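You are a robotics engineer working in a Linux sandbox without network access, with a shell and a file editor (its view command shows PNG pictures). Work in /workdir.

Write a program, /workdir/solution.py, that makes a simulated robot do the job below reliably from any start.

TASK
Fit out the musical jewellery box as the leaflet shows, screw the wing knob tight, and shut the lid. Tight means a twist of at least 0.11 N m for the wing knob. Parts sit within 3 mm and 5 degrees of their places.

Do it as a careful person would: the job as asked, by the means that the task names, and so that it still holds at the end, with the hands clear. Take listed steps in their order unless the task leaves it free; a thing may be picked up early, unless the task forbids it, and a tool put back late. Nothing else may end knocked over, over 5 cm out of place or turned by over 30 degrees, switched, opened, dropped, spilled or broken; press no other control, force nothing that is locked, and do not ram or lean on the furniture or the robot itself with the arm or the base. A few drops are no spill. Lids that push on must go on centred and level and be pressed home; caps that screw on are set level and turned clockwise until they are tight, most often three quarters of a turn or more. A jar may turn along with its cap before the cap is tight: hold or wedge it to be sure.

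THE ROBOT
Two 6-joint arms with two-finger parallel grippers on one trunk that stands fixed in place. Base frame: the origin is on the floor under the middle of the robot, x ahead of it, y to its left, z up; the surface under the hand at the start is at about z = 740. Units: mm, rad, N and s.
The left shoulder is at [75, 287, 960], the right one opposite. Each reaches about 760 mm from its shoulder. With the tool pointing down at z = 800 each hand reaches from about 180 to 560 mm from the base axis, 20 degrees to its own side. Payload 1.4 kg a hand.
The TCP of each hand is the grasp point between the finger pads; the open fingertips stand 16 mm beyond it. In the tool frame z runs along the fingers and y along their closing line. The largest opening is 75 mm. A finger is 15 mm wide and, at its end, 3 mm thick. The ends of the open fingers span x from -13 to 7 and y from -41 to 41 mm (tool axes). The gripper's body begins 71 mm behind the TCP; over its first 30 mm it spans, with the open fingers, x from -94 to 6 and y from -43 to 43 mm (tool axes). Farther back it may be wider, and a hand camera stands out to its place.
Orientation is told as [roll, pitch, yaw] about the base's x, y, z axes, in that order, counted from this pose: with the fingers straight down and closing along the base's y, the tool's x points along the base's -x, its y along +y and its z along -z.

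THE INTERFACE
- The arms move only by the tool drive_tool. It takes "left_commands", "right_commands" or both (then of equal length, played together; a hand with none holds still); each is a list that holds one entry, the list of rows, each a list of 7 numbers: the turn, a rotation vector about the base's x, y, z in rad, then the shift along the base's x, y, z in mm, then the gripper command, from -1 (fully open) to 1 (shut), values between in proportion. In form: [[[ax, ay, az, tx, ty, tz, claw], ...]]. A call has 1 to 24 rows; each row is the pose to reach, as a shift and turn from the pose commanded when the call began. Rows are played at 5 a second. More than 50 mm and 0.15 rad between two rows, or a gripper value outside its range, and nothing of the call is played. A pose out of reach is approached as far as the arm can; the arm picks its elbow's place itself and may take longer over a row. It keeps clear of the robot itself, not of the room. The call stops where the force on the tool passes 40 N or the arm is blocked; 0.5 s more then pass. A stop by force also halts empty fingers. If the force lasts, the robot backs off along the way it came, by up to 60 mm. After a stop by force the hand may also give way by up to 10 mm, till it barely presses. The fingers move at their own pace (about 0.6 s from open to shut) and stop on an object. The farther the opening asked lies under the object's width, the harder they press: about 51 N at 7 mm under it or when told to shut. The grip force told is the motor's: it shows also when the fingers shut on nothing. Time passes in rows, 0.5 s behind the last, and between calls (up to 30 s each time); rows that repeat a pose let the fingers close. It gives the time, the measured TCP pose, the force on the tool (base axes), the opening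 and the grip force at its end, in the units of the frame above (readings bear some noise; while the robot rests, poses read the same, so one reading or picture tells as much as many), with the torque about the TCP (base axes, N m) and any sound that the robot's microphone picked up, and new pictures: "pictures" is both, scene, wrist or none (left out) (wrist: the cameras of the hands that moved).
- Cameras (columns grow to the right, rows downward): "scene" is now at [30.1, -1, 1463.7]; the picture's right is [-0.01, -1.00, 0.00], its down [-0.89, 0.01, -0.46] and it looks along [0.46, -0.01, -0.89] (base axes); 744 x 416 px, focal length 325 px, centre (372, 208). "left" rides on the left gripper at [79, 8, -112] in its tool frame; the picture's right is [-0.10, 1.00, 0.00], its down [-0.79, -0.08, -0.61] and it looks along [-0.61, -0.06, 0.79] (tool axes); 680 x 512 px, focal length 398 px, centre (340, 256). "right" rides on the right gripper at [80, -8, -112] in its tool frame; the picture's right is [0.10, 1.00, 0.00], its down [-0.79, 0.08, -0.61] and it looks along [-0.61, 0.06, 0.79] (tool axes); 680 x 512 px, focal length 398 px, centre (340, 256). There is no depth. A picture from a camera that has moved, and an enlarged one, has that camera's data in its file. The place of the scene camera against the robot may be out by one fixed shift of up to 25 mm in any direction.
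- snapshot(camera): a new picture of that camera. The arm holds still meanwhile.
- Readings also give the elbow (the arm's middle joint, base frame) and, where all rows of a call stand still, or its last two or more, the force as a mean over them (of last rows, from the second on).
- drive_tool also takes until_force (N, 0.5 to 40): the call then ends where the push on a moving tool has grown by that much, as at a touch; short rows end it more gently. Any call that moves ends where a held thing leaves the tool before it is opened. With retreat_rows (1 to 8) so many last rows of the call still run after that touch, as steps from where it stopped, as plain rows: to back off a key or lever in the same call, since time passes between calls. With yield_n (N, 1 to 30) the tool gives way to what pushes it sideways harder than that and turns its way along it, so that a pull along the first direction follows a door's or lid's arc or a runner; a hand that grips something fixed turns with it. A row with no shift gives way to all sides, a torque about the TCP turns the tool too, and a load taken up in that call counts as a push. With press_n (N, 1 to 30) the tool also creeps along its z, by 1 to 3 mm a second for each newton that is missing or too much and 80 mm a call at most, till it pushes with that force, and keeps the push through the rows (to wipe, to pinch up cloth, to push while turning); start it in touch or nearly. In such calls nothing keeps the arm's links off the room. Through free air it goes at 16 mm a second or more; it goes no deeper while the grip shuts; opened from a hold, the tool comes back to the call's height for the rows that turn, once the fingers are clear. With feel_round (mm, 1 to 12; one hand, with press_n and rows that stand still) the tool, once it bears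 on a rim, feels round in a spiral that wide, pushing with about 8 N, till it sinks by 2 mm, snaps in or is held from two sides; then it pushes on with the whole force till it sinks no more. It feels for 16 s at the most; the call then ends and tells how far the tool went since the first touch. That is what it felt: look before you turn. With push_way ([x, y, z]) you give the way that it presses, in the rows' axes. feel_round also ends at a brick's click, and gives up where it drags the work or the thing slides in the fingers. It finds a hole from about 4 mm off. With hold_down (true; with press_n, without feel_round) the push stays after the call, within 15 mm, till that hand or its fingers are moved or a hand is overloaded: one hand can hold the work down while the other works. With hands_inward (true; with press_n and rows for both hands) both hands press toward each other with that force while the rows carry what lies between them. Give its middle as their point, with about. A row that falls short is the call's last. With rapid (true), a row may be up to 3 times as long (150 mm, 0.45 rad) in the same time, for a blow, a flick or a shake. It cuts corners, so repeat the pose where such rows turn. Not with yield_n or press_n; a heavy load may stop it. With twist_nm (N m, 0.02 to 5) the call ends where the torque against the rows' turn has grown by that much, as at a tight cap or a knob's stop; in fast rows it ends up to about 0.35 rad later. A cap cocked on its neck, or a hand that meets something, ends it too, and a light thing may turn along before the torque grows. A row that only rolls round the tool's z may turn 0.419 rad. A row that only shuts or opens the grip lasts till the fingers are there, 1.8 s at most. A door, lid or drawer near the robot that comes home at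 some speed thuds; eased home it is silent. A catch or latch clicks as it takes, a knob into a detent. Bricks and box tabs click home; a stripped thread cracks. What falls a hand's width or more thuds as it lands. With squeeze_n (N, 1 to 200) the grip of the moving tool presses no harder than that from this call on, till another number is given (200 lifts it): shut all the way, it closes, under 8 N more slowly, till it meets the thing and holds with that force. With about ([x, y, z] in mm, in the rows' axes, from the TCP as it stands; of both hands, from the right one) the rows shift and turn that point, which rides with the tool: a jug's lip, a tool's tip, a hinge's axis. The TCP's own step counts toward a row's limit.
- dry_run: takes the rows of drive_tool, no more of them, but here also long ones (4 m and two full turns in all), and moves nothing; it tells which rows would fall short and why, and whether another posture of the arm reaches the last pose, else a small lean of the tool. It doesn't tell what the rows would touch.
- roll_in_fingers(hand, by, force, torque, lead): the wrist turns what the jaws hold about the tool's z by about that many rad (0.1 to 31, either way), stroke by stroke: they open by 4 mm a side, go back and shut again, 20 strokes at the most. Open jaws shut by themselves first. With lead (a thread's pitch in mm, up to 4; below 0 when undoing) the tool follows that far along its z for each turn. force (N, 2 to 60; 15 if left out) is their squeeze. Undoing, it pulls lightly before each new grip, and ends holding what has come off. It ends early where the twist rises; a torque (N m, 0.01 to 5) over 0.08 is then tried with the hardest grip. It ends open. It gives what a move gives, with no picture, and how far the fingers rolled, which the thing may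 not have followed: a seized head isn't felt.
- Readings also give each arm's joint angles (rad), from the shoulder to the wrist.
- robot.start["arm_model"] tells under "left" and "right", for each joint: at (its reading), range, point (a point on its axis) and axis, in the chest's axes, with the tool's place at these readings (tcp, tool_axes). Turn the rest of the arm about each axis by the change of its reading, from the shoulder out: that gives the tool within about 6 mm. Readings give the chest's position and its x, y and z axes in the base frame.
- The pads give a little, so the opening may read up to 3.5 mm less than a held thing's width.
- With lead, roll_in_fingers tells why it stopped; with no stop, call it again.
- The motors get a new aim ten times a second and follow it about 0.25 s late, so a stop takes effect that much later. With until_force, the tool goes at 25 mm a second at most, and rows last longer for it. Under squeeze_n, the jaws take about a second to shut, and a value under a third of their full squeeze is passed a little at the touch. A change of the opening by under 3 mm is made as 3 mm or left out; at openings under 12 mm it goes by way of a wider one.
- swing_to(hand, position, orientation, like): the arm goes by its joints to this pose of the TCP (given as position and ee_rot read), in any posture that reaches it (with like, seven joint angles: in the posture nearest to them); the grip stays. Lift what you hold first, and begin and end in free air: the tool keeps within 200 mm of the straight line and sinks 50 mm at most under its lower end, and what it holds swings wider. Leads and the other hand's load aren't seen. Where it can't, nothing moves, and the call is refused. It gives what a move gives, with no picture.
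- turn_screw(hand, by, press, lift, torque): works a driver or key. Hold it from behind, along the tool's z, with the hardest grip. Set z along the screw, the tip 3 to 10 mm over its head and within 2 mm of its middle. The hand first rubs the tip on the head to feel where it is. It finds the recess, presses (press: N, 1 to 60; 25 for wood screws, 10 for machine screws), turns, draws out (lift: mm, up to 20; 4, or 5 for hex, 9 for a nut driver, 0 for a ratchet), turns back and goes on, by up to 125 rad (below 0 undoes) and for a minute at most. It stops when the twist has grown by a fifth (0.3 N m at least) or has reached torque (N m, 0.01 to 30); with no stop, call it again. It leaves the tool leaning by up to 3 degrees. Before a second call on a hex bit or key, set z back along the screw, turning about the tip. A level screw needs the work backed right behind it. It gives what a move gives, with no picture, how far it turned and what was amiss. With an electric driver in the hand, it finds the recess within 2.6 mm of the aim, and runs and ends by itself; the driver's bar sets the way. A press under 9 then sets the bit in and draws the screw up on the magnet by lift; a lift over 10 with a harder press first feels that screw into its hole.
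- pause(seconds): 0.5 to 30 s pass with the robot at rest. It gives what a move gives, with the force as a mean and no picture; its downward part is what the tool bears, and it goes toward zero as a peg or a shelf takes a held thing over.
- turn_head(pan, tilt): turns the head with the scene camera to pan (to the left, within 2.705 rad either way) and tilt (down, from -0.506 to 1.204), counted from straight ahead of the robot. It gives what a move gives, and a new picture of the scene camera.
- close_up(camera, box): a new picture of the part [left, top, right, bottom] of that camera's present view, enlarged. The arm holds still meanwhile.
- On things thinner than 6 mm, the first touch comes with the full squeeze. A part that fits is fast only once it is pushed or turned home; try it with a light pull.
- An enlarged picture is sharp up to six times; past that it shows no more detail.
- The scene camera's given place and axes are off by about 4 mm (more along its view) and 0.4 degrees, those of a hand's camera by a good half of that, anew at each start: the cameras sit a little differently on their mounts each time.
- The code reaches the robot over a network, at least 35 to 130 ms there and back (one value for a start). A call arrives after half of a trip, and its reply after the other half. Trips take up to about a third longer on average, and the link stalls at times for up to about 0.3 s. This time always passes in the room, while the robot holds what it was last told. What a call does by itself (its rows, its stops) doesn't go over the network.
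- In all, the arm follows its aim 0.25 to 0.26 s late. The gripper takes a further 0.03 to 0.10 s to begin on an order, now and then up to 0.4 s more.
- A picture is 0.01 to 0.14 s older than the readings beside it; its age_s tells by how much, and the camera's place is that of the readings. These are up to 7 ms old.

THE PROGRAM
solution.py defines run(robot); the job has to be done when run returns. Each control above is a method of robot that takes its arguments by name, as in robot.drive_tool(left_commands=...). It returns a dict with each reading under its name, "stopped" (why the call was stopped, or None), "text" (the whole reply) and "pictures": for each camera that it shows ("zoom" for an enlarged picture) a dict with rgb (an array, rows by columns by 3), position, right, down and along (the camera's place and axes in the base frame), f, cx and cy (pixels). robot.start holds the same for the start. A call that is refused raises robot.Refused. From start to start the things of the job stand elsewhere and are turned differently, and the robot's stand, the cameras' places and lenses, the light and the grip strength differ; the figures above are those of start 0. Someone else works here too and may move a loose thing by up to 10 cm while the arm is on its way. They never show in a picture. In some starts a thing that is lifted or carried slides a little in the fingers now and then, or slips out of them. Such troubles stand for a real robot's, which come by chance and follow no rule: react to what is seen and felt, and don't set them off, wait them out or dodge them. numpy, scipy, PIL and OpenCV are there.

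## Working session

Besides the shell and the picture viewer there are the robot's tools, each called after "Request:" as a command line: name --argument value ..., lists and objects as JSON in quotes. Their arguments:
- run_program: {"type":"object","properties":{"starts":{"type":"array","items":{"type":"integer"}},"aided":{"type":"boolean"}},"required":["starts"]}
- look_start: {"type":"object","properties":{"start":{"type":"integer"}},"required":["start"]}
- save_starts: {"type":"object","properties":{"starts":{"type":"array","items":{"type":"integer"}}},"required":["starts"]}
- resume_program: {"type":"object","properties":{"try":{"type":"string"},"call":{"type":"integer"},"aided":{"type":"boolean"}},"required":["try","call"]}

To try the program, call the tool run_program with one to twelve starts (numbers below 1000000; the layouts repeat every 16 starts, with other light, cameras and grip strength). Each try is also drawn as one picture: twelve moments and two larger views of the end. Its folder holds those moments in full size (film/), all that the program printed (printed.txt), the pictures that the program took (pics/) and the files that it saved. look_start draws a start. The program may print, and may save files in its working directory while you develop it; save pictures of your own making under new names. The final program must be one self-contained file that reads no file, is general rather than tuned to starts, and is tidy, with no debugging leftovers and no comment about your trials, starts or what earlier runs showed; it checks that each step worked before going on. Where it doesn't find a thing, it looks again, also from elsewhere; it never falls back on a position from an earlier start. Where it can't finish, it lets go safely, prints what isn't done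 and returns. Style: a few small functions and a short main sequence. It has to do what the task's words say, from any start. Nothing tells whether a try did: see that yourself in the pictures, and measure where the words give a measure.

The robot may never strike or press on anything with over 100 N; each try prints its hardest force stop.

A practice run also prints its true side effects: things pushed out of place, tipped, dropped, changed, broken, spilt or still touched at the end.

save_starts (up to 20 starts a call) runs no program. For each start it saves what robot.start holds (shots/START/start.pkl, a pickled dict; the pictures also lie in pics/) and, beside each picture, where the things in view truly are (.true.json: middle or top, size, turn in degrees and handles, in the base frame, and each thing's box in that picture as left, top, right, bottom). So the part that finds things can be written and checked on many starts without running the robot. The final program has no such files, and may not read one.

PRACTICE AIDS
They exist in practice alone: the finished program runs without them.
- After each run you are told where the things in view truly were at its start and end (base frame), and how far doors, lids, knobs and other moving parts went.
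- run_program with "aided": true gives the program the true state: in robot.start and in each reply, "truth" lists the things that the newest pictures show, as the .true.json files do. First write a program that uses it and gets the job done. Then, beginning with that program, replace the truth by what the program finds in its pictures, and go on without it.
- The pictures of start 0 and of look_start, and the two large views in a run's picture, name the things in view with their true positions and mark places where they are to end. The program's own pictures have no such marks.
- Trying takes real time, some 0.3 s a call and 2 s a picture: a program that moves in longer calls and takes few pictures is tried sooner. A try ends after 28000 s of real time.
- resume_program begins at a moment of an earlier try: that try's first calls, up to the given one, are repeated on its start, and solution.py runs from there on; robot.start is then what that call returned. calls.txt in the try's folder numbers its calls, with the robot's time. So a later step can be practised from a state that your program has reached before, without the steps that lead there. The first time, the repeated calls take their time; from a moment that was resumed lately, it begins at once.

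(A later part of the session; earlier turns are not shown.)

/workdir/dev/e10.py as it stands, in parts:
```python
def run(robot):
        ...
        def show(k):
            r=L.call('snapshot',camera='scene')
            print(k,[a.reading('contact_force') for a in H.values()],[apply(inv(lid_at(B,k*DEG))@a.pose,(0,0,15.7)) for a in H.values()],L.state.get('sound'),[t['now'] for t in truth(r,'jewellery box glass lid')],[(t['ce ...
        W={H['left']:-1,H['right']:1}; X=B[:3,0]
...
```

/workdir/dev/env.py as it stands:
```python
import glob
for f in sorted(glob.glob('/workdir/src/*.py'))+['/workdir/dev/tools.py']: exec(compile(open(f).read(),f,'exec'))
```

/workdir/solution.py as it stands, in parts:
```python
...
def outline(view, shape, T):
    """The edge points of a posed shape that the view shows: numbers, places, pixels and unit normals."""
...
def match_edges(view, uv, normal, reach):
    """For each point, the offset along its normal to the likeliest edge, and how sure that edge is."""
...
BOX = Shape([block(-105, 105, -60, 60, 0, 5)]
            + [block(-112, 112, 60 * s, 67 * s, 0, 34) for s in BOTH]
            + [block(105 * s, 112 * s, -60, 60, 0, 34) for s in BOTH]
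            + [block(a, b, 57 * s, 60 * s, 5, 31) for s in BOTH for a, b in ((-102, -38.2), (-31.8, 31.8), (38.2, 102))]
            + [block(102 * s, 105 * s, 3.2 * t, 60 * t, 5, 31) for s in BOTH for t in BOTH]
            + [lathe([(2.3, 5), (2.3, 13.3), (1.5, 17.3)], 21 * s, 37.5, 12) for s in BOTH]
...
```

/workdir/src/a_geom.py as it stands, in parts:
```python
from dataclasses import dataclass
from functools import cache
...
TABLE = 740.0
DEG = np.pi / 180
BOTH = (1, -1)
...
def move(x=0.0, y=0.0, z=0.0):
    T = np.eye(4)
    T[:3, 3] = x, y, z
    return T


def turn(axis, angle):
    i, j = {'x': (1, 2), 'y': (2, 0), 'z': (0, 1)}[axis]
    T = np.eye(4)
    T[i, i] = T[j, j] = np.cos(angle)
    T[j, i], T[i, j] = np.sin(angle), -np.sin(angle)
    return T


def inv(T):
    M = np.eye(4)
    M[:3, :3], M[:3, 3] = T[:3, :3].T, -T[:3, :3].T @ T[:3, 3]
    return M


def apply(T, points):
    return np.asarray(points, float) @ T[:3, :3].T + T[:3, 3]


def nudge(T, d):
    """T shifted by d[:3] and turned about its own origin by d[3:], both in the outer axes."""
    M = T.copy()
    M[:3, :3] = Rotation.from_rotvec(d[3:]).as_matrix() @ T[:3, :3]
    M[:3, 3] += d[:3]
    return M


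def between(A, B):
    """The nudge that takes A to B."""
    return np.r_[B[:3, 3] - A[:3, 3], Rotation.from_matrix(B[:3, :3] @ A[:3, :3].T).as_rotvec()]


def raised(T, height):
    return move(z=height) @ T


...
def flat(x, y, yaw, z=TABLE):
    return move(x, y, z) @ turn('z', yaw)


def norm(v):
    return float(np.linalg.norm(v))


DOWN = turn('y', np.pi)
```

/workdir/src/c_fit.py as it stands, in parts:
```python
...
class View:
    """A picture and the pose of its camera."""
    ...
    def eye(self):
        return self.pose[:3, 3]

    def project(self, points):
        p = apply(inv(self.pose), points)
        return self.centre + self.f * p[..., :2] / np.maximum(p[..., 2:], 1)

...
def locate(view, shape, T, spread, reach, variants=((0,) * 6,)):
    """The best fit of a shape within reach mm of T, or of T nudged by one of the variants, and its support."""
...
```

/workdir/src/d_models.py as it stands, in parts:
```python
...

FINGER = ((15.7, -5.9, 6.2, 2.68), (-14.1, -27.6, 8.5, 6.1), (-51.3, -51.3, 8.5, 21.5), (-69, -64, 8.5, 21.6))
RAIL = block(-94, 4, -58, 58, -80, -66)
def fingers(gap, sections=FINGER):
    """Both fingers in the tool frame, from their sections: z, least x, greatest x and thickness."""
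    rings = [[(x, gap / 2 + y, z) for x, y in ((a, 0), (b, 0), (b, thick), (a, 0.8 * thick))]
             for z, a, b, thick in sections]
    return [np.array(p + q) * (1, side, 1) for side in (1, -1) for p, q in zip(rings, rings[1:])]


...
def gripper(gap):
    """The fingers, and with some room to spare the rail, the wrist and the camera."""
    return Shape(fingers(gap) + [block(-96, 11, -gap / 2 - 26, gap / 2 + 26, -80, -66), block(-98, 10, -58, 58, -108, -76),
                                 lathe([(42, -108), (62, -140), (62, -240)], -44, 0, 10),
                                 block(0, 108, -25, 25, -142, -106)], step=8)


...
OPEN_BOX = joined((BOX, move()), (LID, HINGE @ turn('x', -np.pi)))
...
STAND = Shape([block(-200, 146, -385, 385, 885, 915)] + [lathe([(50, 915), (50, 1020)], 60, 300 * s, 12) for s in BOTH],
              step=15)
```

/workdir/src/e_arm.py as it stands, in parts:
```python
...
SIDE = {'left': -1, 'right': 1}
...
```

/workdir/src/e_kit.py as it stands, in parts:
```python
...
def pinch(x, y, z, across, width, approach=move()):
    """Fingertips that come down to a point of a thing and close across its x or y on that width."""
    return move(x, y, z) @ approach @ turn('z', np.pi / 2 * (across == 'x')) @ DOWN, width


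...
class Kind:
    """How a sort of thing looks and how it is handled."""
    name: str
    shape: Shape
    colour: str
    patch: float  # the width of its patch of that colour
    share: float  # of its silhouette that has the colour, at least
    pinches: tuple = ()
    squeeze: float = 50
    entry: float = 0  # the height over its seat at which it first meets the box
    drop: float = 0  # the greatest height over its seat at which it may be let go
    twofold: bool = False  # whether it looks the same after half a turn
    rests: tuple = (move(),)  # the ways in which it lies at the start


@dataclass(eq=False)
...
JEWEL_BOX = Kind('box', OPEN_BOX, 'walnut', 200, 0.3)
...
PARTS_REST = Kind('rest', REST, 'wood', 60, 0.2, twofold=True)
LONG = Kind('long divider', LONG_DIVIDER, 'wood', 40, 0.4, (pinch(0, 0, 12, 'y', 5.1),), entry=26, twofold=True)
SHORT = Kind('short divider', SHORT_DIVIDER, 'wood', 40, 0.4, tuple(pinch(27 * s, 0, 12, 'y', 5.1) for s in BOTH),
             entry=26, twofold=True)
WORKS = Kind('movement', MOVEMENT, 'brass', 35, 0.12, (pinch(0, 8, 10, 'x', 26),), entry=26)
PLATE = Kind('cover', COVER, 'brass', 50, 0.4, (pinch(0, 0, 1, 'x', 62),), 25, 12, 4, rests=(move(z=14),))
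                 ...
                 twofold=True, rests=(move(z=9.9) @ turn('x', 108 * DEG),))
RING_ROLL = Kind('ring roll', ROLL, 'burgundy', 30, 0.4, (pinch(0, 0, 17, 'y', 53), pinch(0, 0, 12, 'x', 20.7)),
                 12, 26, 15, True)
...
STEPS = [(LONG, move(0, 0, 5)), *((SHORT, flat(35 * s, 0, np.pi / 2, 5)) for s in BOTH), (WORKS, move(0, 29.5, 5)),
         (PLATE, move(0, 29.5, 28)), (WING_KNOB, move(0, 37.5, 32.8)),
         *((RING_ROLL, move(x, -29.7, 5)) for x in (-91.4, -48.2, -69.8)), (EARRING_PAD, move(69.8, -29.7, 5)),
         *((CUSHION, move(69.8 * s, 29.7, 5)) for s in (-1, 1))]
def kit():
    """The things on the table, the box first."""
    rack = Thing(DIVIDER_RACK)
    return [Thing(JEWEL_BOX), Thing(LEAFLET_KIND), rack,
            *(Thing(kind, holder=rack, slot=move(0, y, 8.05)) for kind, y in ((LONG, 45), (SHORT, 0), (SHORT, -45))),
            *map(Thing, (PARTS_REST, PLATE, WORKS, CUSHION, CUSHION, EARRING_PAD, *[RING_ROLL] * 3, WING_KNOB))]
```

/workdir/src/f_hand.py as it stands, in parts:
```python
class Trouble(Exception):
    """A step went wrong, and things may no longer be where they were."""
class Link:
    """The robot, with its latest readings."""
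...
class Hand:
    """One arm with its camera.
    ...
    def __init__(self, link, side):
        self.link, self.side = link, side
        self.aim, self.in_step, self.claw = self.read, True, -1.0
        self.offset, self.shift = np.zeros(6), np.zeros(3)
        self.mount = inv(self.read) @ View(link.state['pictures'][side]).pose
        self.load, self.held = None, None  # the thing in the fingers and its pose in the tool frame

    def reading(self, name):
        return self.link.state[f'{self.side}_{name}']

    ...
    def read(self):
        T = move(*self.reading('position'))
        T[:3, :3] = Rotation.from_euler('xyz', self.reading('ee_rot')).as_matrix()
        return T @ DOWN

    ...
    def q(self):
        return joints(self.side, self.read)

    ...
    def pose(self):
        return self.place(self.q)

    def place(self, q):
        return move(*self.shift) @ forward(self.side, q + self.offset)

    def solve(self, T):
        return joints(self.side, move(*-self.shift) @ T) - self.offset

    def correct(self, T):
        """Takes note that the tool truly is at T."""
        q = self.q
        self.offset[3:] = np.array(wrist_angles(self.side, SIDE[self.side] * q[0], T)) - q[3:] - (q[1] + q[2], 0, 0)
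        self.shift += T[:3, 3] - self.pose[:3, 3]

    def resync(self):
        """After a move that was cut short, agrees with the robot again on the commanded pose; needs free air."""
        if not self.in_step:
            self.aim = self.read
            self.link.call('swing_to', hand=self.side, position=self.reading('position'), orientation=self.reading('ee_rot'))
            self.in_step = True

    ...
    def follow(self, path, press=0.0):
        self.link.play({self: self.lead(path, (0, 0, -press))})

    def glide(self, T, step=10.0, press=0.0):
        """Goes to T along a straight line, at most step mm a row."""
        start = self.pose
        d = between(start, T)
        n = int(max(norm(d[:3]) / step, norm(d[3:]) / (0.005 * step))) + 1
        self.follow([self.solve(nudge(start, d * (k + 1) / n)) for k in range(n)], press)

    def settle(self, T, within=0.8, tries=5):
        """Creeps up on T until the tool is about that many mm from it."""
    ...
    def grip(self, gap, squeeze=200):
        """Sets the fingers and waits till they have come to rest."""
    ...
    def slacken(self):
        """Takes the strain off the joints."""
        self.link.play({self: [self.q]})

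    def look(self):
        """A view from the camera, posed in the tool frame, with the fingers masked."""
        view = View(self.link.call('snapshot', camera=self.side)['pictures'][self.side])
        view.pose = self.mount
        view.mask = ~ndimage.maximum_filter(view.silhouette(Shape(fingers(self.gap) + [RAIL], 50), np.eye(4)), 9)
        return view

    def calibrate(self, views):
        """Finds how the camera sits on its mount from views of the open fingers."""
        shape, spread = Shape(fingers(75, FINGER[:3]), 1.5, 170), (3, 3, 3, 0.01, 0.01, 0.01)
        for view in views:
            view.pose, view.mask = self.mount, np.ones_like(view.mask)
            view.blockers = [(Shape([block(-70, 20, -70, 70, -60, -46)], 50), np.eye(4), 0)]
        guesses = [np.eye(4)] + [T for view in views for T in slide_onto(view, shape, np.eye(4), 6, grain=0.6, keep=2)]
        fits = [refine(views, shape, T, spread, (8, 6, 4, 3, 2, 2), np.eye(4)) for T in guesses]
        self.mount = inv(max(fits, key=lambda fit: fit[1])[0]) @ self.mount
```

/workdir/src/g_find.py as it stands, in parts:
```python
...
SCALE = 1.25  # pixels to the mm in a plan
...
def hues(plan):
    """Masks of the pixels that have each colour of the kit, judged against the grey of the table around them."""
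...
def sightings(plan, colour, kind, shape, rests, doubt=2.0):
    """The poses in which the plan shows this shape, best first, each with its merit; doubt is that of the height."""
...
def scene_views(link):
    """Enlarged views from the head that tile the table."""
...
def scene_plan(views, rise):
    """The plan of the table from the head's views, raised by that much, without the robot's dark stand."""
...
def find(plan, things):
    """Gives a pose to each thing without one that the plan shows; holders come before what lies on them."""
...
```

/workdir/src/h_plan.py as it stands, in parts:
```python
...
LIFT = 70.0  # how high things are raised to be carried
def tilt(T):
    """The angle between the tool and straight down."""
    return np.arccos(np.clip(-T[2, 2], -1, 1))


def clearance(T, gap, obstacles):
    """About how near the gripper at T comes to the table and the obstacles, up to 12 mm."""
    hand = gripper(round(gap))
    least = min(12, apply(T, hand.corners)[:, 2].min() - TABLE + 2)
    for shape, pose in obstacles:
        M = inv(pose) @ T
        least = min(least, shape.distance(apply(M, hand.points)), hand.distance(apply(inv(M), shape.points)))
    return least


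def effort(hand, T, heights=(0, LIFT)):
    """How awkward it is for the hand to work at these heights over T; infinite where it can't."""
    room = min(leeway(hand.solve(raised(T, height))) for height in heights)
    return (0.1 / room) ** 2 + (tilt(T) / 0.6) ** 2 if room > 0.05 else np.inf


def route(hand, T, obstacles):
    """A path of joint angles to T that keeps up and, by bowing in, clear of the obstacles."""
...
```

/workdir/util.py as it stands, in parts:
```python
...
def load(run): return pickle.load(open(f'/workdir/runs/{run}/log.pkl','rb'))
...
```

View /tmp/a.png

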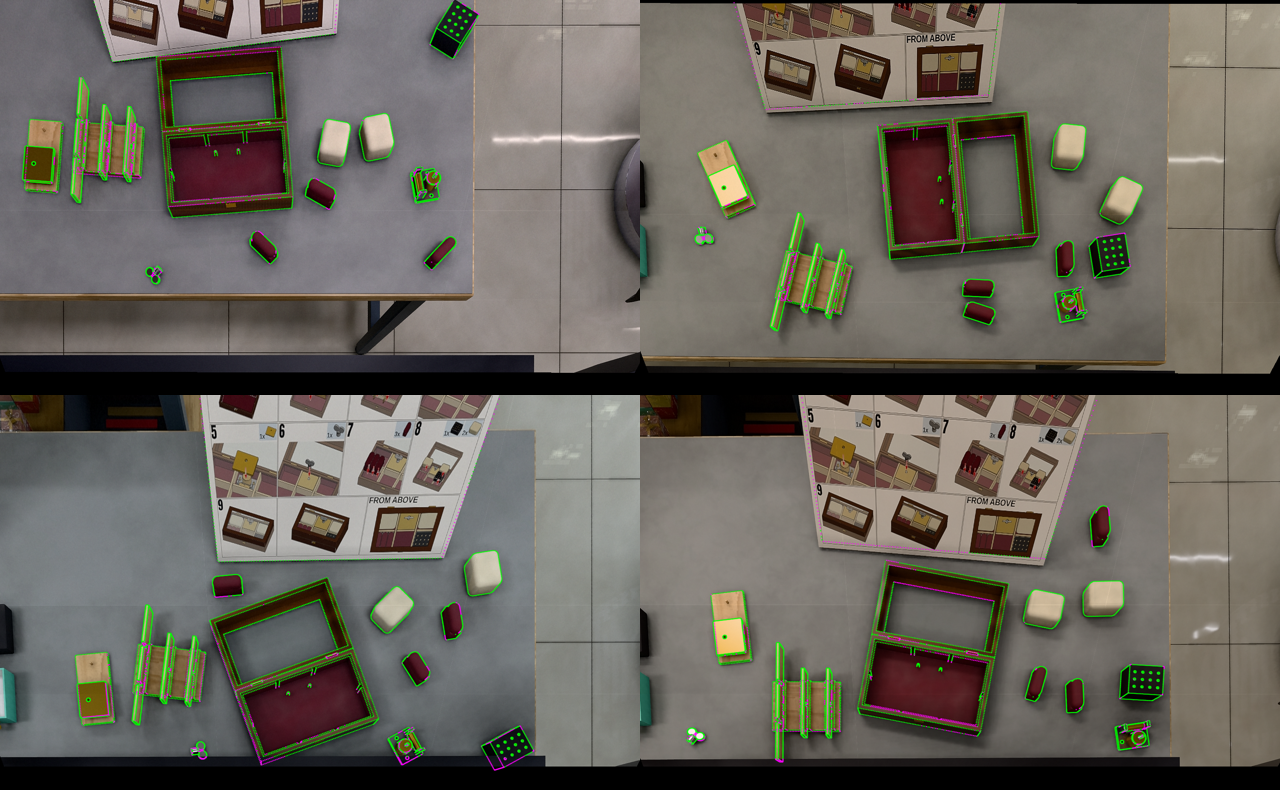

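```bash
cd /workdir; 
cat > src/i_bench.py <<'EOF'


class Bench:
    """The robot at the table, with what it knows of the things there."""

    def __init__(self, robot):
        self.link, self.things = Link(robot), kit()
        self.hands = [Hand(self.link, side) for side in SIDE]
        self.box, self.rise, self.spots = self.things[0], None, []

    def other(self, hand):
        return self.hands[hand is self.hands[0]]

    def standing(self, *without):
        """The things that stand somewhere known, but for these."""
        return [thing for thing in self.things
                if thing.pose is not None and thing not in (*without, *(hand.load for hand in self.hands))]

    def obstacles(self, hand, *without):
        return [(STAND, move(*hand.shift))] + [(thing.kind.shape, thing.pose) for thing in self.standing(*without)]

    def go(self, hand, T):
        other = self.other(hand)
        hand.resync()
        hand.follow(route(hand, T, self.obstacles(hand) + [(gripper(round(other.gap)), other.pose)]))

    def park(self, *hands):
        for hand in hands:
            s = SIDE[hand.side]
            T = flat(180, -520 * s, -0.9 * s, 980) @ turn('y', -0.45) @ DOWN
            if norm(between(hand.pose, T)[:3]) > 50:
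                self.go(hand, T)

    def reach(self, hand, T):
        """Brings the hand over T, with the other one out of its way."""
        self.park(self.other(hand))
        self.go(hand, raised(T, LIFT))

    def survey(self):
        """Finds the things whose places aren't known."""
        self.park(*self.hands)
        views = scene_views(self.link)
        if self.rise is None:
            plan = scene_plan(views, 0)
            boxes = sightings(plan, hues(plan)['walnut'], JEWEL_BOX, OPEN_BOX, JEWEL_BOX.rests, 20)
            if not boxes:
                raise Trouble('the box is not to be seen')
            self.rise = TABLE - boxes[0][1][2, 3]
        plan = scene_plan(views, self.rise)
        bare = find(plan, self.things)
        self.spots = free_spots(plan, bare, self.standing())

    def learn(self, hand):
        """Finds, over the box, how the camera sits and how far the hand lies off its readings."""
        self.park(self.other(hand))
        hand.grip(75)
        x, y = self.box.pose[:2, 3]
        self.go(hand, flat(x, y, np.arctan2(y + 300 * SIDE[hand.side], x - 60), 900) @ move(-70) @ turn('y', -0.2) @ DOWN)
        view = hand.look()
        hand.calibrate([View(self.link.robot.start['pictures'][hand.side]), view])
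        view = hand.look()
        view.pose = hand.pose @ hand.mount
        T, support = locate(view, OPEN_BOX, self.box.pose, (20, 20, 20, 0.06, 0.06, 0.06), 40,
                            [(0, 0, z, 0, 0, yaw) for z in (-12, 12) for yaw in (-0.07, 0, 0.07)])
        note('learn', hand.side, support, between(self.box.pose, T))
        if support < 0.52:
            self.box.pose = None
            raise Trouble('the box is not where it was')
        hand.correct(self.box.pose @ inv(T) @ hand.pose)
        hand.learnt = True

    def sight(self, hand, thing, reach):
        """Looks at a thing that stands level; mends its place, the hand's height and tilt, and the pose of the load."""
        view = hand.look()
        if hand.load:
            hand.check_load(view)
            view.blockers = [(hand.load.kind.shape, hand.pose @ hand.held, 2)]
        view.pose = hand.pose @ hand.mount
        view.blockers += [(t.kind.shape, t.pose, 1.5) for t in self.standing(thing)
                          if t.kind.colour and norm((t.pose - thing.pose)[:2, 3]) < 130]
        T, support = locate(view, thing.kind.shape, thing.pose, (reach, reach, 3, 0.012, 0.012, 0.005 * reach), reach)
        note('sight', thing.kind.name, support, between(thing.pose, T))
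        if support < 0.35:
            thing.pose = None
            raise Trouble(f'the {thing.kind.name} is not where it was')
        thing.pose = nudge(thing.pose, between(thing.pose, T) * (1, 1, 0, 0, 0, 1))
        hand.correct(thing.pose @ inv(T) @ hand.pose)
        for part in self.things:
            if part.seat is not None:
                part.pose = self.box.pose @ part.seat
        return view
EOF
cat > src/j_moves.py <<'EOF'


# ---------------------------------------------------------------- choosing how to move a thing

@dataclass
class Hold:
    """A way for a hand to hold a thing at a place."""
    cost: float
    hand: Hand
    grasp: np.ndarray  # the tool's pose on the thing
    width: float
    place: np.ndarray
    gap: float  # how far the fingers can open there
    rise: float = 0  # how far over the place the thing has to be let go


def grasps(kind):
    """The poses of the tool on a thing of this kind, each with the width between the pads."""
    return [(T @ move(z=-6 * abs(np.sin(lean))) @ turn('y', lean) @ turn('z', flip) @ move(z=-TIP), width)
            for T, width in kind.pinches for lean in np.arange(-50, 51, 10) * DEG for flip in (0, np.pi)]


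def holds(bench, thing, place, choice, spares, margin, drop=0):
    """The ways to hold the thing at a place, or up to drop over it, with the fingers opened by one of the spares."""
    for hand, (grasp, width) in product(bench.hands, choice):
        T = place @ grasp
        cost = effort(hand, T) if tilt(T) < 56 * DEG else np.inf
        if cost < np.inf:
            obstacles = bench.obstacles(hand, thing)
            for rise, spare in product(np.arange(drop + 1), spares):
                gap = min(width + spare, 75)
                if clearance(raised(T, rise), gap, obstacles) > margin and clearance(raised(T, LIFT), gap, obstacles[:1]) > 3:
                    yield Hold(cost + (rise / 10) ** 2 + 4 / spare, hand, grasp, width, place, gap, rise)
                    break


def meeting(giver, taker):
    """The cost and the pose of a thing in the air that passes from one hold to the other."""
    if clearance(raised(taker.grasp, 2 * TABLE), taker.width + 16,
                 [(gripper(round(giver.width + 10)), raised(giver.grasp, 2 * TABLE))]) < 3.5:
        return np.inf, None
    left, right = (hold.grasp[:3, 2] for hold in sorted((giver, taker), key=lambda hold: hold.hand.side))
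    level = np.eye(4)
    level[:3, :3] = Rotation.align_vectors([(0, 0, -1), (0, 1, 0)], [left + right, right - left])[0].as_matrix()
    poses = [flat(340, 0, yaw, TABLE + 160) @ turn('y', pitch) @ turn('x', lean) @ level
             for yaw, pitch, lean in product((0, -0.4, 0.4), (0, -0.4), (0, -0.3, 0.3))]
    costs = [sum(effort(hold.hand, T @ hold.grasp, (0,)) for hold in (giver, taker)) / 8 for T in poses]
    return min(costs), poses[np.argmin(costs)]


def cheapest(picks, puts):
    """The cost of the best way from one of the picks to one of the puts, and that way: pick, meeting and put."""
    best = np.inf, None
    for pick, put in sorted(product(picks, puts), key=lambda pair: pair[0].cost + pair[1].cost):
        cost = pick.cost + put.cost
        if pick.hand is put.hand and pick.grasp is put.grasp and cost < best[0]:
            best = cost, (pick, None, put)
        elif pick.hand is not put.hand and cost + 8 < best[0] and pick.grasp[:3, 2] @ put.grasp[:3, 2] < 0.3:
            awkward, T = meeting(pick, put)
            best = min(best, (cost + 8 + awkward, (pick, T, put)), key=lambda item: item[0])
    return best


def way_for(bench, thing, seat):
    """The next move that brings the thing to its seat: straight there, or to a handier spot on the table first."""
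    kind, choice = thing.kind, grasps(thing.kind)
    picks = list(holds(bench, thing, thing.pose, choice, (20, 13, 8), 3))
    puts = [replace(put, cost=3 * put.cost) for half in range(1 + kind.twofold)
            for put in holds(bench, thing, bench.box.pose @ seat @ turn('z', np.pi * half), choice, (7,), 1, kind.drop)]
    best = cheapest(picks, puts)
    if picks and puts and kind.stands and best[0] > min(put.cost for put in puts) + 5:
        easy = sorted(puts, key=lambda put: put.cost)[:6]
        spots = sorted(bench.spots, key=lambda spot: norm(spot - (330, -230 * SIDE[easy[0].hand.side])))
        stops = []
        for (x, y), yaw in product(spots[:9:3], np.arange(0, 360, 45) * DEG):
            onward = cheapest(holds(bench, thing, flat(x, y, yaw), [(put.grasp, put.width) for put in easy], (20,), 3), easy)[0]
            stops += [replace(stop, cost=stop.cost / 2 + onward + 2) for stop in
                      holds(bench, thing, flat(x, y, yaw), choice if onward < best[0] - 3 else [], (13,), 3)]
        best = min(best, cheapest(picks, stops), key=lambda item: item[0])
    note('way', kind.name, best[0], best[1] and [(h.hand.side, round(tilt(h.place @ h.grasp) / DEG), h.width, h.gap, int(h.rise)) for h in best[1][::2]])
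    if best[1] is None:
        raise Trouble(f'no hand can move the {kind.name}')
    return best[1]


# ---------------------------------------------------------------- moving things

def take(bench, thing, hold):
    """Picks a thing up."""
    hand = hold.hand
    hand.grip(hold.gap)
    bench.reach(hand, thing.pose @ hold.grasp)
    for height, reach in ((50, 25), (10, 5)):
        hand.glide(raised(thing.pose @ hold.grasp, height))
        bench.sight(hand, thing, reach)
    T = thing.pose @ hold.grasp
    hand.glide(T, 5)
    hand.settle(T, 1.2)
    hand.seize(thing, hold)
    thing.holder = None
    hand.glide(raised(hand.pose, 12), 4)
    hand.glide(raised(T, LIFT))
    hand.check_load(hand.look())


def lower(hand, T, middle, size):
    """Lowers the tool to T; where its load catches on a rim, feels round about its middle till it sinks."""
    hand.glide(T, 3)
    for radius in (0, 0.8, 1.4, 2, 2.6, 3.2):
        ring = [nudge(middle, radius * np.array([np.cos(a), np.sin(a), 0, 0, 0, np.sin(1.5 * a) / size]))
                for a in np.linspace(0, 4 * np.pi, 15)] if radius else []
        hand.follow([hand.solve(M @ inv(middle) @ T) for M in ring + [middle]], 2.5)
        note('lower', radius, hand.reading('contact_force'), between(T, hand.pose))
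        if hand.pose[2, 3] < T[2, 3] + 1.5:
            return
    raise Trouble(f'the {hand.load.kind.name} does not go in')


def bring_in(bench, hold):
    """Lowers the load into the box."""
    hand, kind, seat = hold.hand, hold.hand.load.kind, inv(bench.box.pose) @ hold.place

    def tool(height):
        return raised(bench.box.pose @ seat @ inv(hand.held), height)

    bench.reach(hand, tool(0))
    for height, reach in ((kind.entry + 22, 15), (kind.entry + 7, 4)):
        hand.glide(tool(height))
        bench.sight(hand, bench.box, reach)
    hand.glide(tool(kind.entry + 2), 3)
    hand.settle(tool(kind.entry + 2), 0.6)
    note('over', 0, between(tool(kind.entry + 2), hand.pose))
    for height in sorted({max(kind.entry - 7, hold.rise), hold.rise}, reverse=True):
        lower(hand, tool(height), bench.box.pose @ seat, kind.shape.radius)
    return seat


def let_go(hand, gap):
    """Opens the fingers and draws them up."""
    hand.slacken()
    hand.grip(gap)
    hand.load = None
    hand.glide(raised(hand.pose, 10), 4)
    hand.glide(raised(hand.pose, 40))


def fit(bench, thing, seat):
    """Brings a thing to its seat in the box."""
    while thing.seat is None:
        pick, meet, put = way_for(bench, thing, seat)
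        take(bench, thing, pick)
        if meet is not None:
            pass_over(bench, pick, meet, put)
        if put.place[2, 3] > TABLE + 2:
            thing.seat = bring_in(bench, put)
        else:
            set_down(bench, put)
        thing.pose = put.hand.pose @ put.hand.held if thing.seat is None else bench.box.pose @ thing.seat
        let_go(put.hand, put.gap)
    return put.hand


def set_down(bench, hold):
    hand = hold.hand
    T = hold.place @ inv(hand.held)
    bench.reach(hand, T)
    hand.check_load(hand.look())
    T = hold.place @ inv(hand.held)
    hand.glide(raised(T, 10))
    hand.glide(raised(T, -3), 3)
EOF
python3 - <<'EOF'
p='/workdir/src/f_hand.py'; s=open(p).read()
s=s.replace("self.aim, self.in_step, self.claw = self.read, True, -1.0","self.aim, self.in_step, self.claw, self.learnt = self.read, True, -1.0, False")
s=s.replace("    def calibrate(self","""    def seize(self, thing, hold):
        self.slacken()
        self.grip(0, thing.kind.squeeze)
        note('seize', self.gap, hold.width)
        if abs(self.gap + 1.5 - hold.width) > 2.6 + 0.08 * hold.width:
            raise Trouble(f'the fingers missed the {thing.kind.name}')
        self.load, self.held = thing, inv(hold.grasp)

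    def check_load(self, view):
        \"\"\"Sees how the load sits in the fingers.\"\"\"
        T, support = locate(view, self.load.kind.shape, self.held, (3, 0.5, 3, 0.015, 0.06, 0.03), 6)
        note('held', support, between(self.held, T))
        if support < 0.25:
            raise Trouble(f'the {self.load.kind.name} has slipped')
        self.held = T

    def calibrate(self""")
open(p,'w').write(s)
p='/workdir/src/a_geom.py'; s=open(p).read()
s=s.replace("import dataclass","import dataclass, replace")
open(p,'w').write(s)
p='/workdir/src/d_models.py'; s=open(p).read()
s=s.replace("FINGER = ((15.7,","TIP = 15.7\nFINGER = ((TIP,")
open(p,'w').write(s)
p='/workdir/src/e_kit.py'; s=open(p).read()
s=s.replace("    rests: tuple = (move(),)  # the ways in which it lies at the start\n","    rests: tuple = (move(),)  # the ways in which it lies at the start\n    stands: bool = True  # whether it can be set down upright on the table\n")
s=s.replace("entry=26, twofold=True)","entry=26, twofold=True, stands=False)")
open(p,'w').write(s)
p='/workdir/src/g_find.py'; s=open(p).read()
s+='''

def free_spots(plan, bare, things):
    """Points of the table, among the things on it, with bare room around them."""
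    room = ndimage.distance_transform_edt(ndimage.binary_closing(bare, iterations=3)) / SCALE
    points = np.array(list(product(range(260, 480, 20), range(-420, 420, 20))), float)
    hull = ConvexHull([thing.pose[:2, 3] for thing in things]).equations
    col, row = plan.project(np.c_[points, np.full(len(points), TABLE)]).astype(int).T
    return list(points[(room[row, col] > 45) & ((points @ hull[:, :2].T + hull[:, 2]).max(1) < 0)])
'''
open(p,'w').write(s)
p='/workdir/src/h_plan.py'; s=open(p).read()
s=s.replace("""        M = inv(pose) @ T
        least""","""        M = inv(pose) @ T
        if np.hypot(*apply(M, hand.corners)[:, :2].T).min() < shape.radius + 70:
            least""")
open(p,'w').write(s)
p='/workdir/dev/tools.py'; s=open(p).read()
s+='''
def note(*a): pass
'''
open(p,'w').write(s)
EOF
cat > dev/fake.py <<'EOF'
exec(open('/workdir/dev/env.py').read())
from types import SimpleNamespace as NS
ALL=pickle.load(open('/workdir/dev/layouts.pkl','rb'))
NM={'box':'jewellery box','rack':'divider rack','rest':'parts rest','movement':'music movement','cover':'movement cover','pillow':'watch pillow'}
def fake(s):
    b=Bench(NS(start=pickle.load(open('/workdir/shots/0/start.pkl','rb')))); pool=list(ALL[s])
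    for t in b.things:
        n=NM.get(t.kind.name,t.kind.name); tr=[x for x in pool if x['name']==n]
        if t.holder: t.pose=t.holder.pose@t.slot; continue
        if n=='leaflet': t.pose=flat(b.box.pose[0,3]+(215 if s!=6 else 150),b.box.pose[1,3],-np.pi/2); continue
        if not tr: print(s,'no',n); continue
        x=tr[0]; pool.remove(x); t.pose=flat(*x['centre'][:2],(x['yaw']+90*(n=='divider rack'))*DEG)@t.kind.rests[0]
        if n=='wing knob': t.pose=t.pose@move(z=-13)
    spots(b); return b
def spots(b):
    pts=np.array(list(product(range(260,480,20),range(-420,420,20))),float); hull=ConvexHull([t.pose[:2,3] for t in b.standing()]).equations
    allp=np.vstack([apply(t.pose,t.kind.shape.points)[:,:2] for t in b.standing()]); inb=lambda p:(lambda q:abs(q[0])<112 and -67<q[1]<202)(apply(inv(b.box.pose),(*p,740)))
    b.spots=[p for p in pts if np.linalg.norm(allp-p,axis=1).min()>50 and not inb(p) and (hull[:,:2]@p+hull[:,2]).max()<0]
EOF
cat > /tmp/p.py <<'EOF'
exec(open('/workdir/dev/fake.py').read())
for s in map(int,sys.argv[1:]):
    b=fake(s); out=[]; t0=time.time()
    for kind,seat in STEPS:
        th=[t for t in b.things if t.kind is kind and t.seat is None and t.pose is not None]
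        if not th: continue
        th=min(th,key=lambda t:norm((t.pose-b.box.pose)[:2,3])); o=kind.name.split()[-1][:3]
        for k in range(3):
            try: pick,meet,put=way_for(b,th,seat)
            except Trouble: o+=' FAIL'; break
            f=lambda h:'%s%d'%(h.hand.side[0].upper(),round(tilt(h.place@h.grasp)/DEG))
            o+=' '+f(pick)+('>'+f(put) if meet is not None else '')+('' if put.place[2,3]>742 else '~')+('*' if pick.gap<min(75,pick.width+13) else '')
            th.pose=put.place
            if put.place[2,3]>742: o+='^%d'%put.rise if put.rise else ''; break
        th.seat=seat; th.pose=b.box.pose@seat; out.append(o)
    print(s,'|'.join(out),'%.0fs'%(time.time()-t0),flush=True)
EOF
export OMP_NUM_THREADS=1; python3 /tmp/p.py 0 1 2 3 4 5 6 7 > /tmp/o1 2>&1 & python3 /tmp/p.py 8 9 10 11 12 13 14 15 >/tmp/o2 2>&1; wait; cat /tmp/o1 /tmp/o2
```

```text
0 div L20|div R10|div L10|mov FAIL|cov L30^4|kno L0>R10|rol R20^14|rol R0^13|rol R30~ L0^13|pad R20^12|pil R20^12|pil R0^11 31s
1 div R0|div R0|div R0|mov FAIL|cov R40^4|kno L10>R0|rol R0^13|rol R0^13|rol R0^13|pad R0^11|pil R0^11|pil R0^11 28s
2 div L20|div L20|div L10|mov FAIL|cov L20^4|kno L30>R10|rol L0^13|rol R0^13|rol R10^14|pad R0^11|pil R20^12|pil R0^11 21s
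3 div R30|div R10|div R20|mov R20~ R50|cov R30^4|kno L10>R0|rol R0^13|rol R50~ R0^13|rol R30~ R0^13|pad R0^11|pil R0^11|pil R10^12 45s
4 div L20|div L20|div L10|mov R40~ L50|cov L30^4|kno L10>R40~ L20|rol L0^13|rol L30^14|rol R40~ L0^13|pad FAIL|pil R40~ L10^11|pil R20~ R30^12 25s
5 div R0|div R0|div R0|mov R50|cov R30^4|kno L10>R0|rol R0^13|rol R40~ R0^13|rol R0^13|pad R0^11|pil R0^11|pil R30~ R0^11 43s
6 div L30|div R10|div R20|mov R0~ L50|cov L10~ R10^3|kno L10>R20|rol R0~ R40^14|rol R0~ R30^14|rol R40^14|pad R10^12|pil R30^12|pil R0^11 19s
7 no divider rack
Traceback (most recent call last):
  File "/tmp/p.py", line 3, in <module>
    b=fake(s); out=[]; t0=time.time()
  File "<string>", line 9, in fake
ValueError: matmul: Input operand 0 does not have enough dimensions (has 0, gufunc core with signature (n?,k),(k,m?)->(n?,m?) requires 1)
8 div L0|div L0|div L0|mov FAIL|cov L0^3|kno FAIL|rol R40^14|rol FAIL|rol R30^14|pad R0^11|pil R20^12|pil R0^11 42s
9 div L30|div R10|div R20|mov R0~ R50|cov R40^4|kno L10>R0|rol R0^13|rol R30^13|rol R30^14|pad R10^12|pil R0^11|pil R0^11 27s
10 div L0|div R0|div L0|mov FAIL|cov L0^3|kno L0>R10|rol R0^13|rol R0^13|rol FAIL|pad R0^11|pil R0^11|pil R0^11 33s
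11 no divider rack
Traceback (most recent call last):
  File "/tmp/p.py", line 3, in <module>
    b=fake(s); out=[]; t0=time.time()
  File "<string>", line 9, in fake
ValueError: matmul: Input operand 0 does not have enough dimensions (has 0, gufunc core with signature (n?,k),(k,m?)->(n?,m?) requires 1)
```

```bash
cd /workdir; python3 - <<'EOF'
p='/workdir/src/e_kit.py'; s=open(p).read()
s=s.replace("pinch(0, 8, 10, 'x', 26)","pinch(0, 8, 14, 'x', 26)").replace("pinch(0, 0, 17, 'y', 53)","pinch(0, 0, 19, 'y', 53)")
open(p,'w').write(s)
p='/workdir/dev/fake.py'; s=open(p).read()
s=s.replace("        if not tr: print","""        if n=='divider rack':
            l=[x for x in pool if x['name']=='long divider'][0]; d=np.array(l['centre'][:2])-[x for x in pool if x['name']=='short divider'][0]['centre'][:2]
            t.pose=flat(*l['centre'][:2],np.arctan2(d[1],d[0])-np.pi/2)@move(0,-45); continue
        if not tr: print""")
open(p,'w').write(s)
p='/workdir/src/j_moves.py'; s=open(p).read()
s=s.replace('''def grasps(kind):
    """The poses of the tool on a thing of this kind, each with the width between the pads."""
    return [(T @ move(z=-6 * abs(np.sin(lean))) @ turn('y', lean) @ turn('z', flip) @ move(z=-TIP), width)
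            for T, width in kind.pinches for lean in np.arange(-50, 51, 10) * DEG for flip in (0, np.pi)]
''','''def grasps(kind, skews):
    """The poses of the tool on a thing of this kind, each with the width between the pads."""
    return [(T @ move(z=-6 * abs(np.sin(lean)) - (width / 2 + 4) * abs(skew[2, 1])) @ skew @ turn('y', lean)
             @ turn('z', flip) @ move(z=-TIP), width)
            for (T, width), skew, lean, flip in product(kind.pinches, skews, np.arange(-50, 51, 10) * DEG, (0, np.pi))]
''')
s=s.replace("obstacles = bench.obstacles(hand, thing)","obstacles = bench.obstacles(hand, thing) + [(thing.kind.shape, place)]")
s=s.replace("clearance(raised(T, rise), gap, obstacles) > margin","clearance(raised(T, rise), gap, obstacles[:len(obstacles) - bool(rise)]) > margin")
s=s.replace("""    kind, choice = thing.kind, grasps(thing.kind)
    picks = list(holds(bench, thing, thing.pose, choice, (20, 13, 8), 3))
""","""    kind, choice = thing.kind, grasps(thing.kind, [move()])
    picks = list(holds(bench, thing, thing.pose, choice, (20, 13, 8), 3))
    if not picks:
        skews = [turn(axis, s * angle * DEG) for axis, angle in (('z', 15), ('z', 30), ('x', 14)) for s in BOTH]
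        picks = list(holds(bench, thing, thing.pose, grasps(kind, skews), (24, 16), 2))
""")
s=s.replace("""            stops += [replace(stop, cost=stop.cost / 2 + onward + 2) for stop in
                      holds(bench, thing, flat(x, y, yaw), choice if onward < best[0] - 3 else [], (13,), 3)]""","""            stops += [replace(stop, cost=stop.cost / 2 + onward + 2) for stop in
                      holds(bench, thing, flat(x, y, yaw), first if onward < best[0] - 3 else [], (16,), 2)]""")
s=s.replace("        stops = []\n","        stops, first = [], choice if thing.pose[2, 2] < 0.9 else [(pick.grasp, pick.width) for pick in picks]\n")
open(p,'w').write(s)
EOF
export OMP_NUM_THREADS=1; python3 /tmp/p.py 0 1 2 3 4 5 6 7 > /tmp/o1 2>&1 & python3 /tmp/p.py 8 9 10 11 12 13 14 15 >/tmp/o2 2>&1; wait; cat /tmp/o1 /tmp/o2
```

```text
0 div L20|div R10|div L10|mov R0~ R10|cov L30^4|kno L20>R10|rol R20^12|rol R0^11|rol R30~ L0^11|pad R20^12|pil R20^12|pil R0^11 25s
1 div R0|div R0|div R0|mov R0|cov L40~ R10^3|kno L17>R0|rol R0^11|rol R0^11|rol R0^11|pad R0^11|pil R0^11|pil R0^11 27s
2 div L20|div L20|div L10|mov R0~ R10|cov L20^4|kno L17>R10|rol L0^11|rol R0^11|rol R10^12|pad R0^11|pil R20^12|pil R0^11 22s
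3 div R30|div R10|div R20|mov R0~ R0|cov R30^4|kno L20>R0|rol R0^11|rol R50~ R0^11|rol R30~ R0^11|pad R0^11|pil R0^11|pil R10^12 40s
4 div L20|div L20|div L10|mov FAIL|cov L30^4|kno FAIL|rol L0^11|rol L30^12|rol R40~ L0^11|pad FAIL|pil R40~ L10^11|pil R20~ R30^12 22s
5 div R0|div R0|div R0|mov R0|cov R30^4|kno L20>R0|rol R0^11|rol R40~ R0^11|rol R0^11|pad R0^11|pil R0^11|pil R30~ R0^11 42s
6 div L30|div R10|div FAIL|mov R0|cov L0~ R10^3|kno L17>R20|rol R0~ R40^12|rol R0~ R30^12|rol R40^12|pad R10^12|pil R30^12|pil R0^11 21s
7 div L10|div L10|div L0|mov R20|cov L20^4|kno L24>R20|rol R20^12|rol R10^12|rol R10^12|pad R0^11|pil R30^12|pil R0^11 21s
8 div L0|div L0|div L0|mov R14~ R0|cov L0^3|kno L17>R0|rol R40^12|rol FAIL|rol R30^12|pad R0^11|pil R20^12|pil R0^11 42s
9 div L30|div R10|div R20|mov R0|cov R40^4|kno L17>R0|rol R0^11|rol R30^11|rol R30^12|pad R10^12|pil R0^11|pil R0^11 26s
10 div L0|div R0|div L0|mov R0~ R0|cov L0^3|kno L20>R0|rol R0^11|rol R0^11|rol FAIL|pad R0^11|pil R0^11|pil R0^11 32s
11 div L40|div L30|div L20|mov R30|cov L40^4|kno L20>R40|rol L0^11|rol R30^12|rol R30~ L10^11|pad R0^11|pil R40^12|pil R10^11 20s
12 div R30|div R20|div R20|mov R10|cov FAIL|kno L20>R10|rol R0^11|rol R0^11|rol R10^12|pad R0^11|pil R20^12|pil R0^11 22s
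13 div R10|div R0|div R0|mov R0~ R0|cov L20^3|kno L20>R0|rol R0^11|rol R0^11|rol R0^11|pad R14~ R0^11|pil R10*^11|pil R0^11 38s
14 div L30|div R20|div L20|mov R0~ R10|cov FAIL|kno L20>R0|rol R0^11|rol R30^12|rol R0^11|pad R40~ R0^11|pil R10^11|pil R0^11 28s
15 no parts rest
15 div R50|div R30|div L30|mov R10~ R20|cov FAIL|kno L20>R20|rol R20^12|rol R30^11|rol R30~ R20^12|pad R0^11|pil R30^12|pil R50~ R10^11 22s
```

```bash
cd /workdir; python3 - <<'EOF'
p='/workdir/src/h_plan.py'; s=open(p).read()
s=s.replace("""    least = min(12, apply(T, hand.corners)[:, 2].min() - TABLE + 2)""","""    least = 12 if apply(T, hand.corners)[:, 2].min() > TABLE + 0.5 else 0""")
s=s.replace('''"""About how near the gripper at T comes to the table and the obstacles, up to 12 mm."""''','''"""About how near the gripper at T comes to the obstacles, up to 12 mm; none if it meets the table."""''')
open(p,'w').write(s)
p='/workdir/src/j_moves.py'; s=open(p).read()
s=s.replace("obstacles = bench.obstacles(hand, thing) + [(thing.kind.shape, place)]","obstacles, itself = bench.obstacles(hand, thing), [(thing.kind.shape, place)]")
s=s.replace("""                if clearance(raised(T, rise), gap, obstacles[:len(obstacles) - bool(rise)]) > margin and clearance(raised(T, LIFT), gap, obstacles[:1]) > 3:""",
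"""                if (clearance(raised(T, rise), gap, obstacles) > margin and clearance(T, gap, itself) > 1
                        and clearance(raised(T, LIFT), gap, obstacles[:1]) > 3):""")
open(p,'w').write(s)
EOF
cat > dev/link.py <<'EOF'


import pickle, time, sys
np.set_printoptions(suppress=True,linewidth=200,precision=2)
LOG=[]; TAG=[None]; NOTES=open('notes.txt','w'); STATE=[None]; TRUTH={}
def dd(d): return np.r_[d[:3],d[3:]/DEG].round(1)
def note(*a):
    f=lambda x: ' '.join('%.1f'%v for v in dd(x)).join('[]') if isinstance(x,np.ndarray) and x.shape==(6,) else '%.2f'%x if isinstance(x,float) else str(x)
    print('%d %.0fs'%(len(LOG),STATE[0]['time'] if STATE[0] else 0),*map(f,a),file=NOTES,flush=True)
_call=Link.call
def _logged(s,name,**kw):
    try: r=_call(s,name,**kw)
    except Trouble as t: note('REFUSED',t); raise
    STATE[0]=s.state
    if r.get('sound'): note('SOUND',r['sound'])
    if r.get('stopped'): note('STOPPED',r['stopped'])
    LOG.append(dict(name=name,kw=kw,r={k:v for k,v in r.items() if k!='pictures'})); return r
Link.call=_logged
FITS=[]
_locate=locate
def locate(view,shape,T,spread,reach,*a,**k):
    out=_locate(view,shape,T,spread,reach,*a,**k)
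    img=view.rgb.copy(); img[~view.mask]=img[~view.mask]//2+60
    _,_,uv,nm=outline(view,shape,out[0])
    if len(uv):
        off,w=match_edges(view,uv,nm,2)
        for p,o,ww in zip(uv,off,w): cv2.circle(img,tuple(np.round(p*16).astype(int).tolist()),14,(0,255,0) if ww>0.2 and abs(o)<1 else (255,0,255),-1,cv2.LINE_AA,4)
    cv2.imwrite('fit%03d_%d.jpg'%(len(LOG),len(FITS)),img[...,::-1])
    FITS.append(dict(n=len(LOG),rgb=cv2.imencode('.png',view.rgb)[1],f=view.f,centre=view.centre,pose=view.pose,mask=np.packbits(view.mask),solids=shape.solids,T=T,spread=spread,reach=reach,out=out,blockers=[(b.solids,M,m) for b,M,m in view.blockers]))
    return out
def save(): pickle.dump(LOG,open('log.pkl','wb')); pickle.dump(FITS,open('fits.pkl','wb'))
def truth(r,name):
    t=r.get('truth',[]); t=t['things'] if isinstance(t,dict) else t
    return [x for x in t if x['name']==name]
EOF
cat > dev/e11.py <<'EOF'
def run(robot):
    b=Bench(robot)
    try:
        b.survey(); note('missing',[t.kind.name for t in b.things if t.pose is None])
        for h in b.hands: b.learn(h)
        for kind,seat in STEPS:
            if kind is WING_KNOB: continue
            th=min((t for t in b.things if t.kind is kind and t.seat is None),key=lambda t:norm((t.pose-b.box.pose)[:2,3]))
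            h=fit(b,th,seat); v=b.sight(h,b.box,6)
            v.blockers=[x for x in v.blockers if x[0] is not kind.shape]+[(BOX,b.box.pose,-1)]; v.pose=h.pose@h.mount
            T,s=locate(v,kind.shape,b.box.pose@th.seat,(2,2,3,.03,.03,.03),4); note('CHECK',s,between(b.box.pose@th.seat,T))
        b.park(*b.hands)
    except Trouble as t: note('TROUBLE',t); print(t)
    finally: save()
EOF
cat > build.sh <<'EOF'
#!/bin/bash
cd /workdir; cat src/*.py dev/link.py "$@" > solution.py; python3 -c "import ast;ast.parse(open('/workdir/solution.py').read())"
EOF
chmod +x build.sh; ./build.sh dev/e11.py
```

```text
(no output)
```

Request:
run_program --starts '[1,7]'

```text
start 1: the program ran to its end; ended at 106 s after 58 calls; force stops 0; side effects: music long is still touched; picture: runs/019_start1/film.png
truly, at the start (base frame, mm): jewellery box middle [396.0, -146.0, 757.0], turned -88.0 degrees; long divider middle [308.0, 95.0, 761.0], turned 4.0 degrees; short divider middle [311.0, 50.0, 761.0], turned 4.0 degrees; short divider middle [314.0, 5.0, 761.0], turned 4.0 degrees; music movement middle [377.0, -442.0, 757.0], turned 125.0 degrees; movement cover middle [295.0, 251.0, 756.0], turned 24.0 degrees; ring roll middle [254.0, -191.0, 757.0], turned -143.0 degrees; ring roll middle [243.0, -56.0, 757.0], turned 59.0 degrees; ring roll middle [198.0, -496.0, 757.0], turned -44.0 degrees; watch pillow middle [405.0, -341.0, 757.0], turned 46.0 degrees; watch pillow middle [251.0, -401.0, 757.0], turned 40.0 degrees; earring pad middle [512.0, -415.0, 755.0], turned -5.0 degrees; wing knob middle [515.0, 143.0, 746.0], turned -45.0 degrees; divider rack middle [311.0, 50.0, 748.0], turned -86.0 degrees; parts rest middle [318.0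, 261.0, 747.0], turned 24.0 degrees; jewellery box glass lid middle [530.0, -141.0, 753.0], turned to 180.0 degrees (shut 0.0, open 180.0)
truly, at the end (base frame, mm): jewellery box middle [396.0, -146.0, 757.0], turned -88.0 degrees; long divider middle [393.0, -149.0, 774.0], turned 92.0 degrees; short divider middle [311.0, 49.0, 761.0], turned 4.0 degrees; short divider middle [314.0, 4.0, 761.0], turned 4.0 degrees; music movement middle [377.0, -442.0, 757.0], turned 125.0 degrees; movement cover middle [295.0, 251.0, 756.0], turned 24.0 degrees; ring roll middle [254.0, -191.0, 757.0], turned -143.0 degrees; ring roll middle [243.0, -56.0, 757.0], turned 59.0 degrees; ring roll middle [198.0, -496.0, 757.0], turned -44.0 degrees; watch pillow middle [405.0, -341.0, 757.0], turned 46.0 degrees; watch pillow middle [251.0, -401.0, 757.0], turned 40.0 degrees; earring pad middle [512.0, -415.0, 755.0], turned -5.0 degrees; wing knob middle [515.0, 143.0, 746.0], turned -45.0 degrees; jewellery box glass lid middle [530.0, -141.0, 753.0], turned to 180.0 degrees (shut 0.0, open 180.0); divider rack middle [311.0, 49.0, 748.0], turned -86.0 degrees; card drawer middle [338.0, 565.0, 755.0], turned -94.0 degrees
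truly, parts that move: jewellery box glass lid turns from 0 (shut) to 180 (open) degrees: 180 at the start, 180 to 180 on the way, 180 at the end
the long divider does not go in

start 7: the program ran to its end; ended at 112 s after 60 calls; force stops 0; side effects: music long is still touched; picture: runs/019_start7/film.png
truly, at the start (base frame, mm): jewellery box middle [430.0, -10.0, 757.0], turned -86.0 degrees; long divider middle [468.0, 270.0, 761.0], turned 0.0 degrees; short divider middle [468.0, 225.0, 761.0], turned 0.0 degrees; short divider middle [468.0, 180.0, 761.0], turned 0.0 degrees; music movement middle [595.0, -284.0, 757.0], turned -109.0 degrees; movement cover middle [383.0, 375.0, 756.0], turned -7.0 degrees; ring roll middle [296.0, -321.0, 757.0], turned -96.0 degrees; ring roll middle [391.0, -344.0, 757.0], turned 70.0 degrees; ring roll middle [339.0, -407.0, 757.0], turned 95.0 degrees; watch pillow middle [446.0, -223.0, 757.0], turned 60.0 degrees; watch pillow middle [557.0, -182.0, 757.0], turned 126.0 degrees; earring pad middle [543.0, -386.0, 755.0], turned 3.0 degrees; wing knob middle [565.0, 194.0, 746.0], turned -104.0 degrees; card drawer middle [388.0, 554.0, 755.0], turned -87.0 degrees; parts rest middle [408.0, 372.0, 747.0], turned -7.0 degrees; card drawer middle [388.0, 665.0, 755.0], turned -94.0 degrees
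truly, at the end (base frame, mm): jewellery box middle [430.0, -10.0, 757.0], turned -86.0 degrees; long divider middle [433.0, -21.0, 774.0], turned -86.0 degrees; music movement middle [595.0, -284.0, 757.0], turned -109.0 degrees; movement cover middle [383.0, 375.0, 756.0], turned -7.0 degrees; ring roll middle [296.0, -321.0, 757.0], turned -96.0 degrees; ring roll middle [391.0, -344.0, 757.0], turned 70.0 degrees; ring roll middle [339.0, -407.0, 757.0], turned 95.0 degrees; watch pillow middle [446.0, -223.0, 757.0], turned 60.0 degrees; watch pillow middle [557.0, -182.0, 757.0], turned 126.0 degrees; earring pad middle [543.0, -386.0, 755.0], turned 3.0 degrees; jewellery box glass lid middle [564.0, -1.0, 753.0], turned to 180.0 degrees (shut 0.0, open 180.0); leaflet middle [769.0, -11.0, 873.0], turned -89.0 degrees; parts rest middle [408.0, 372.0, 747.0], turned -7.0 degrees
truly, parts that move: jewellery box glass lid turns from 0 (shut) to 180 (open) degrees: 180 at the start, 180 to 180 on the way, 180 at the end
the long divider does not go in
```

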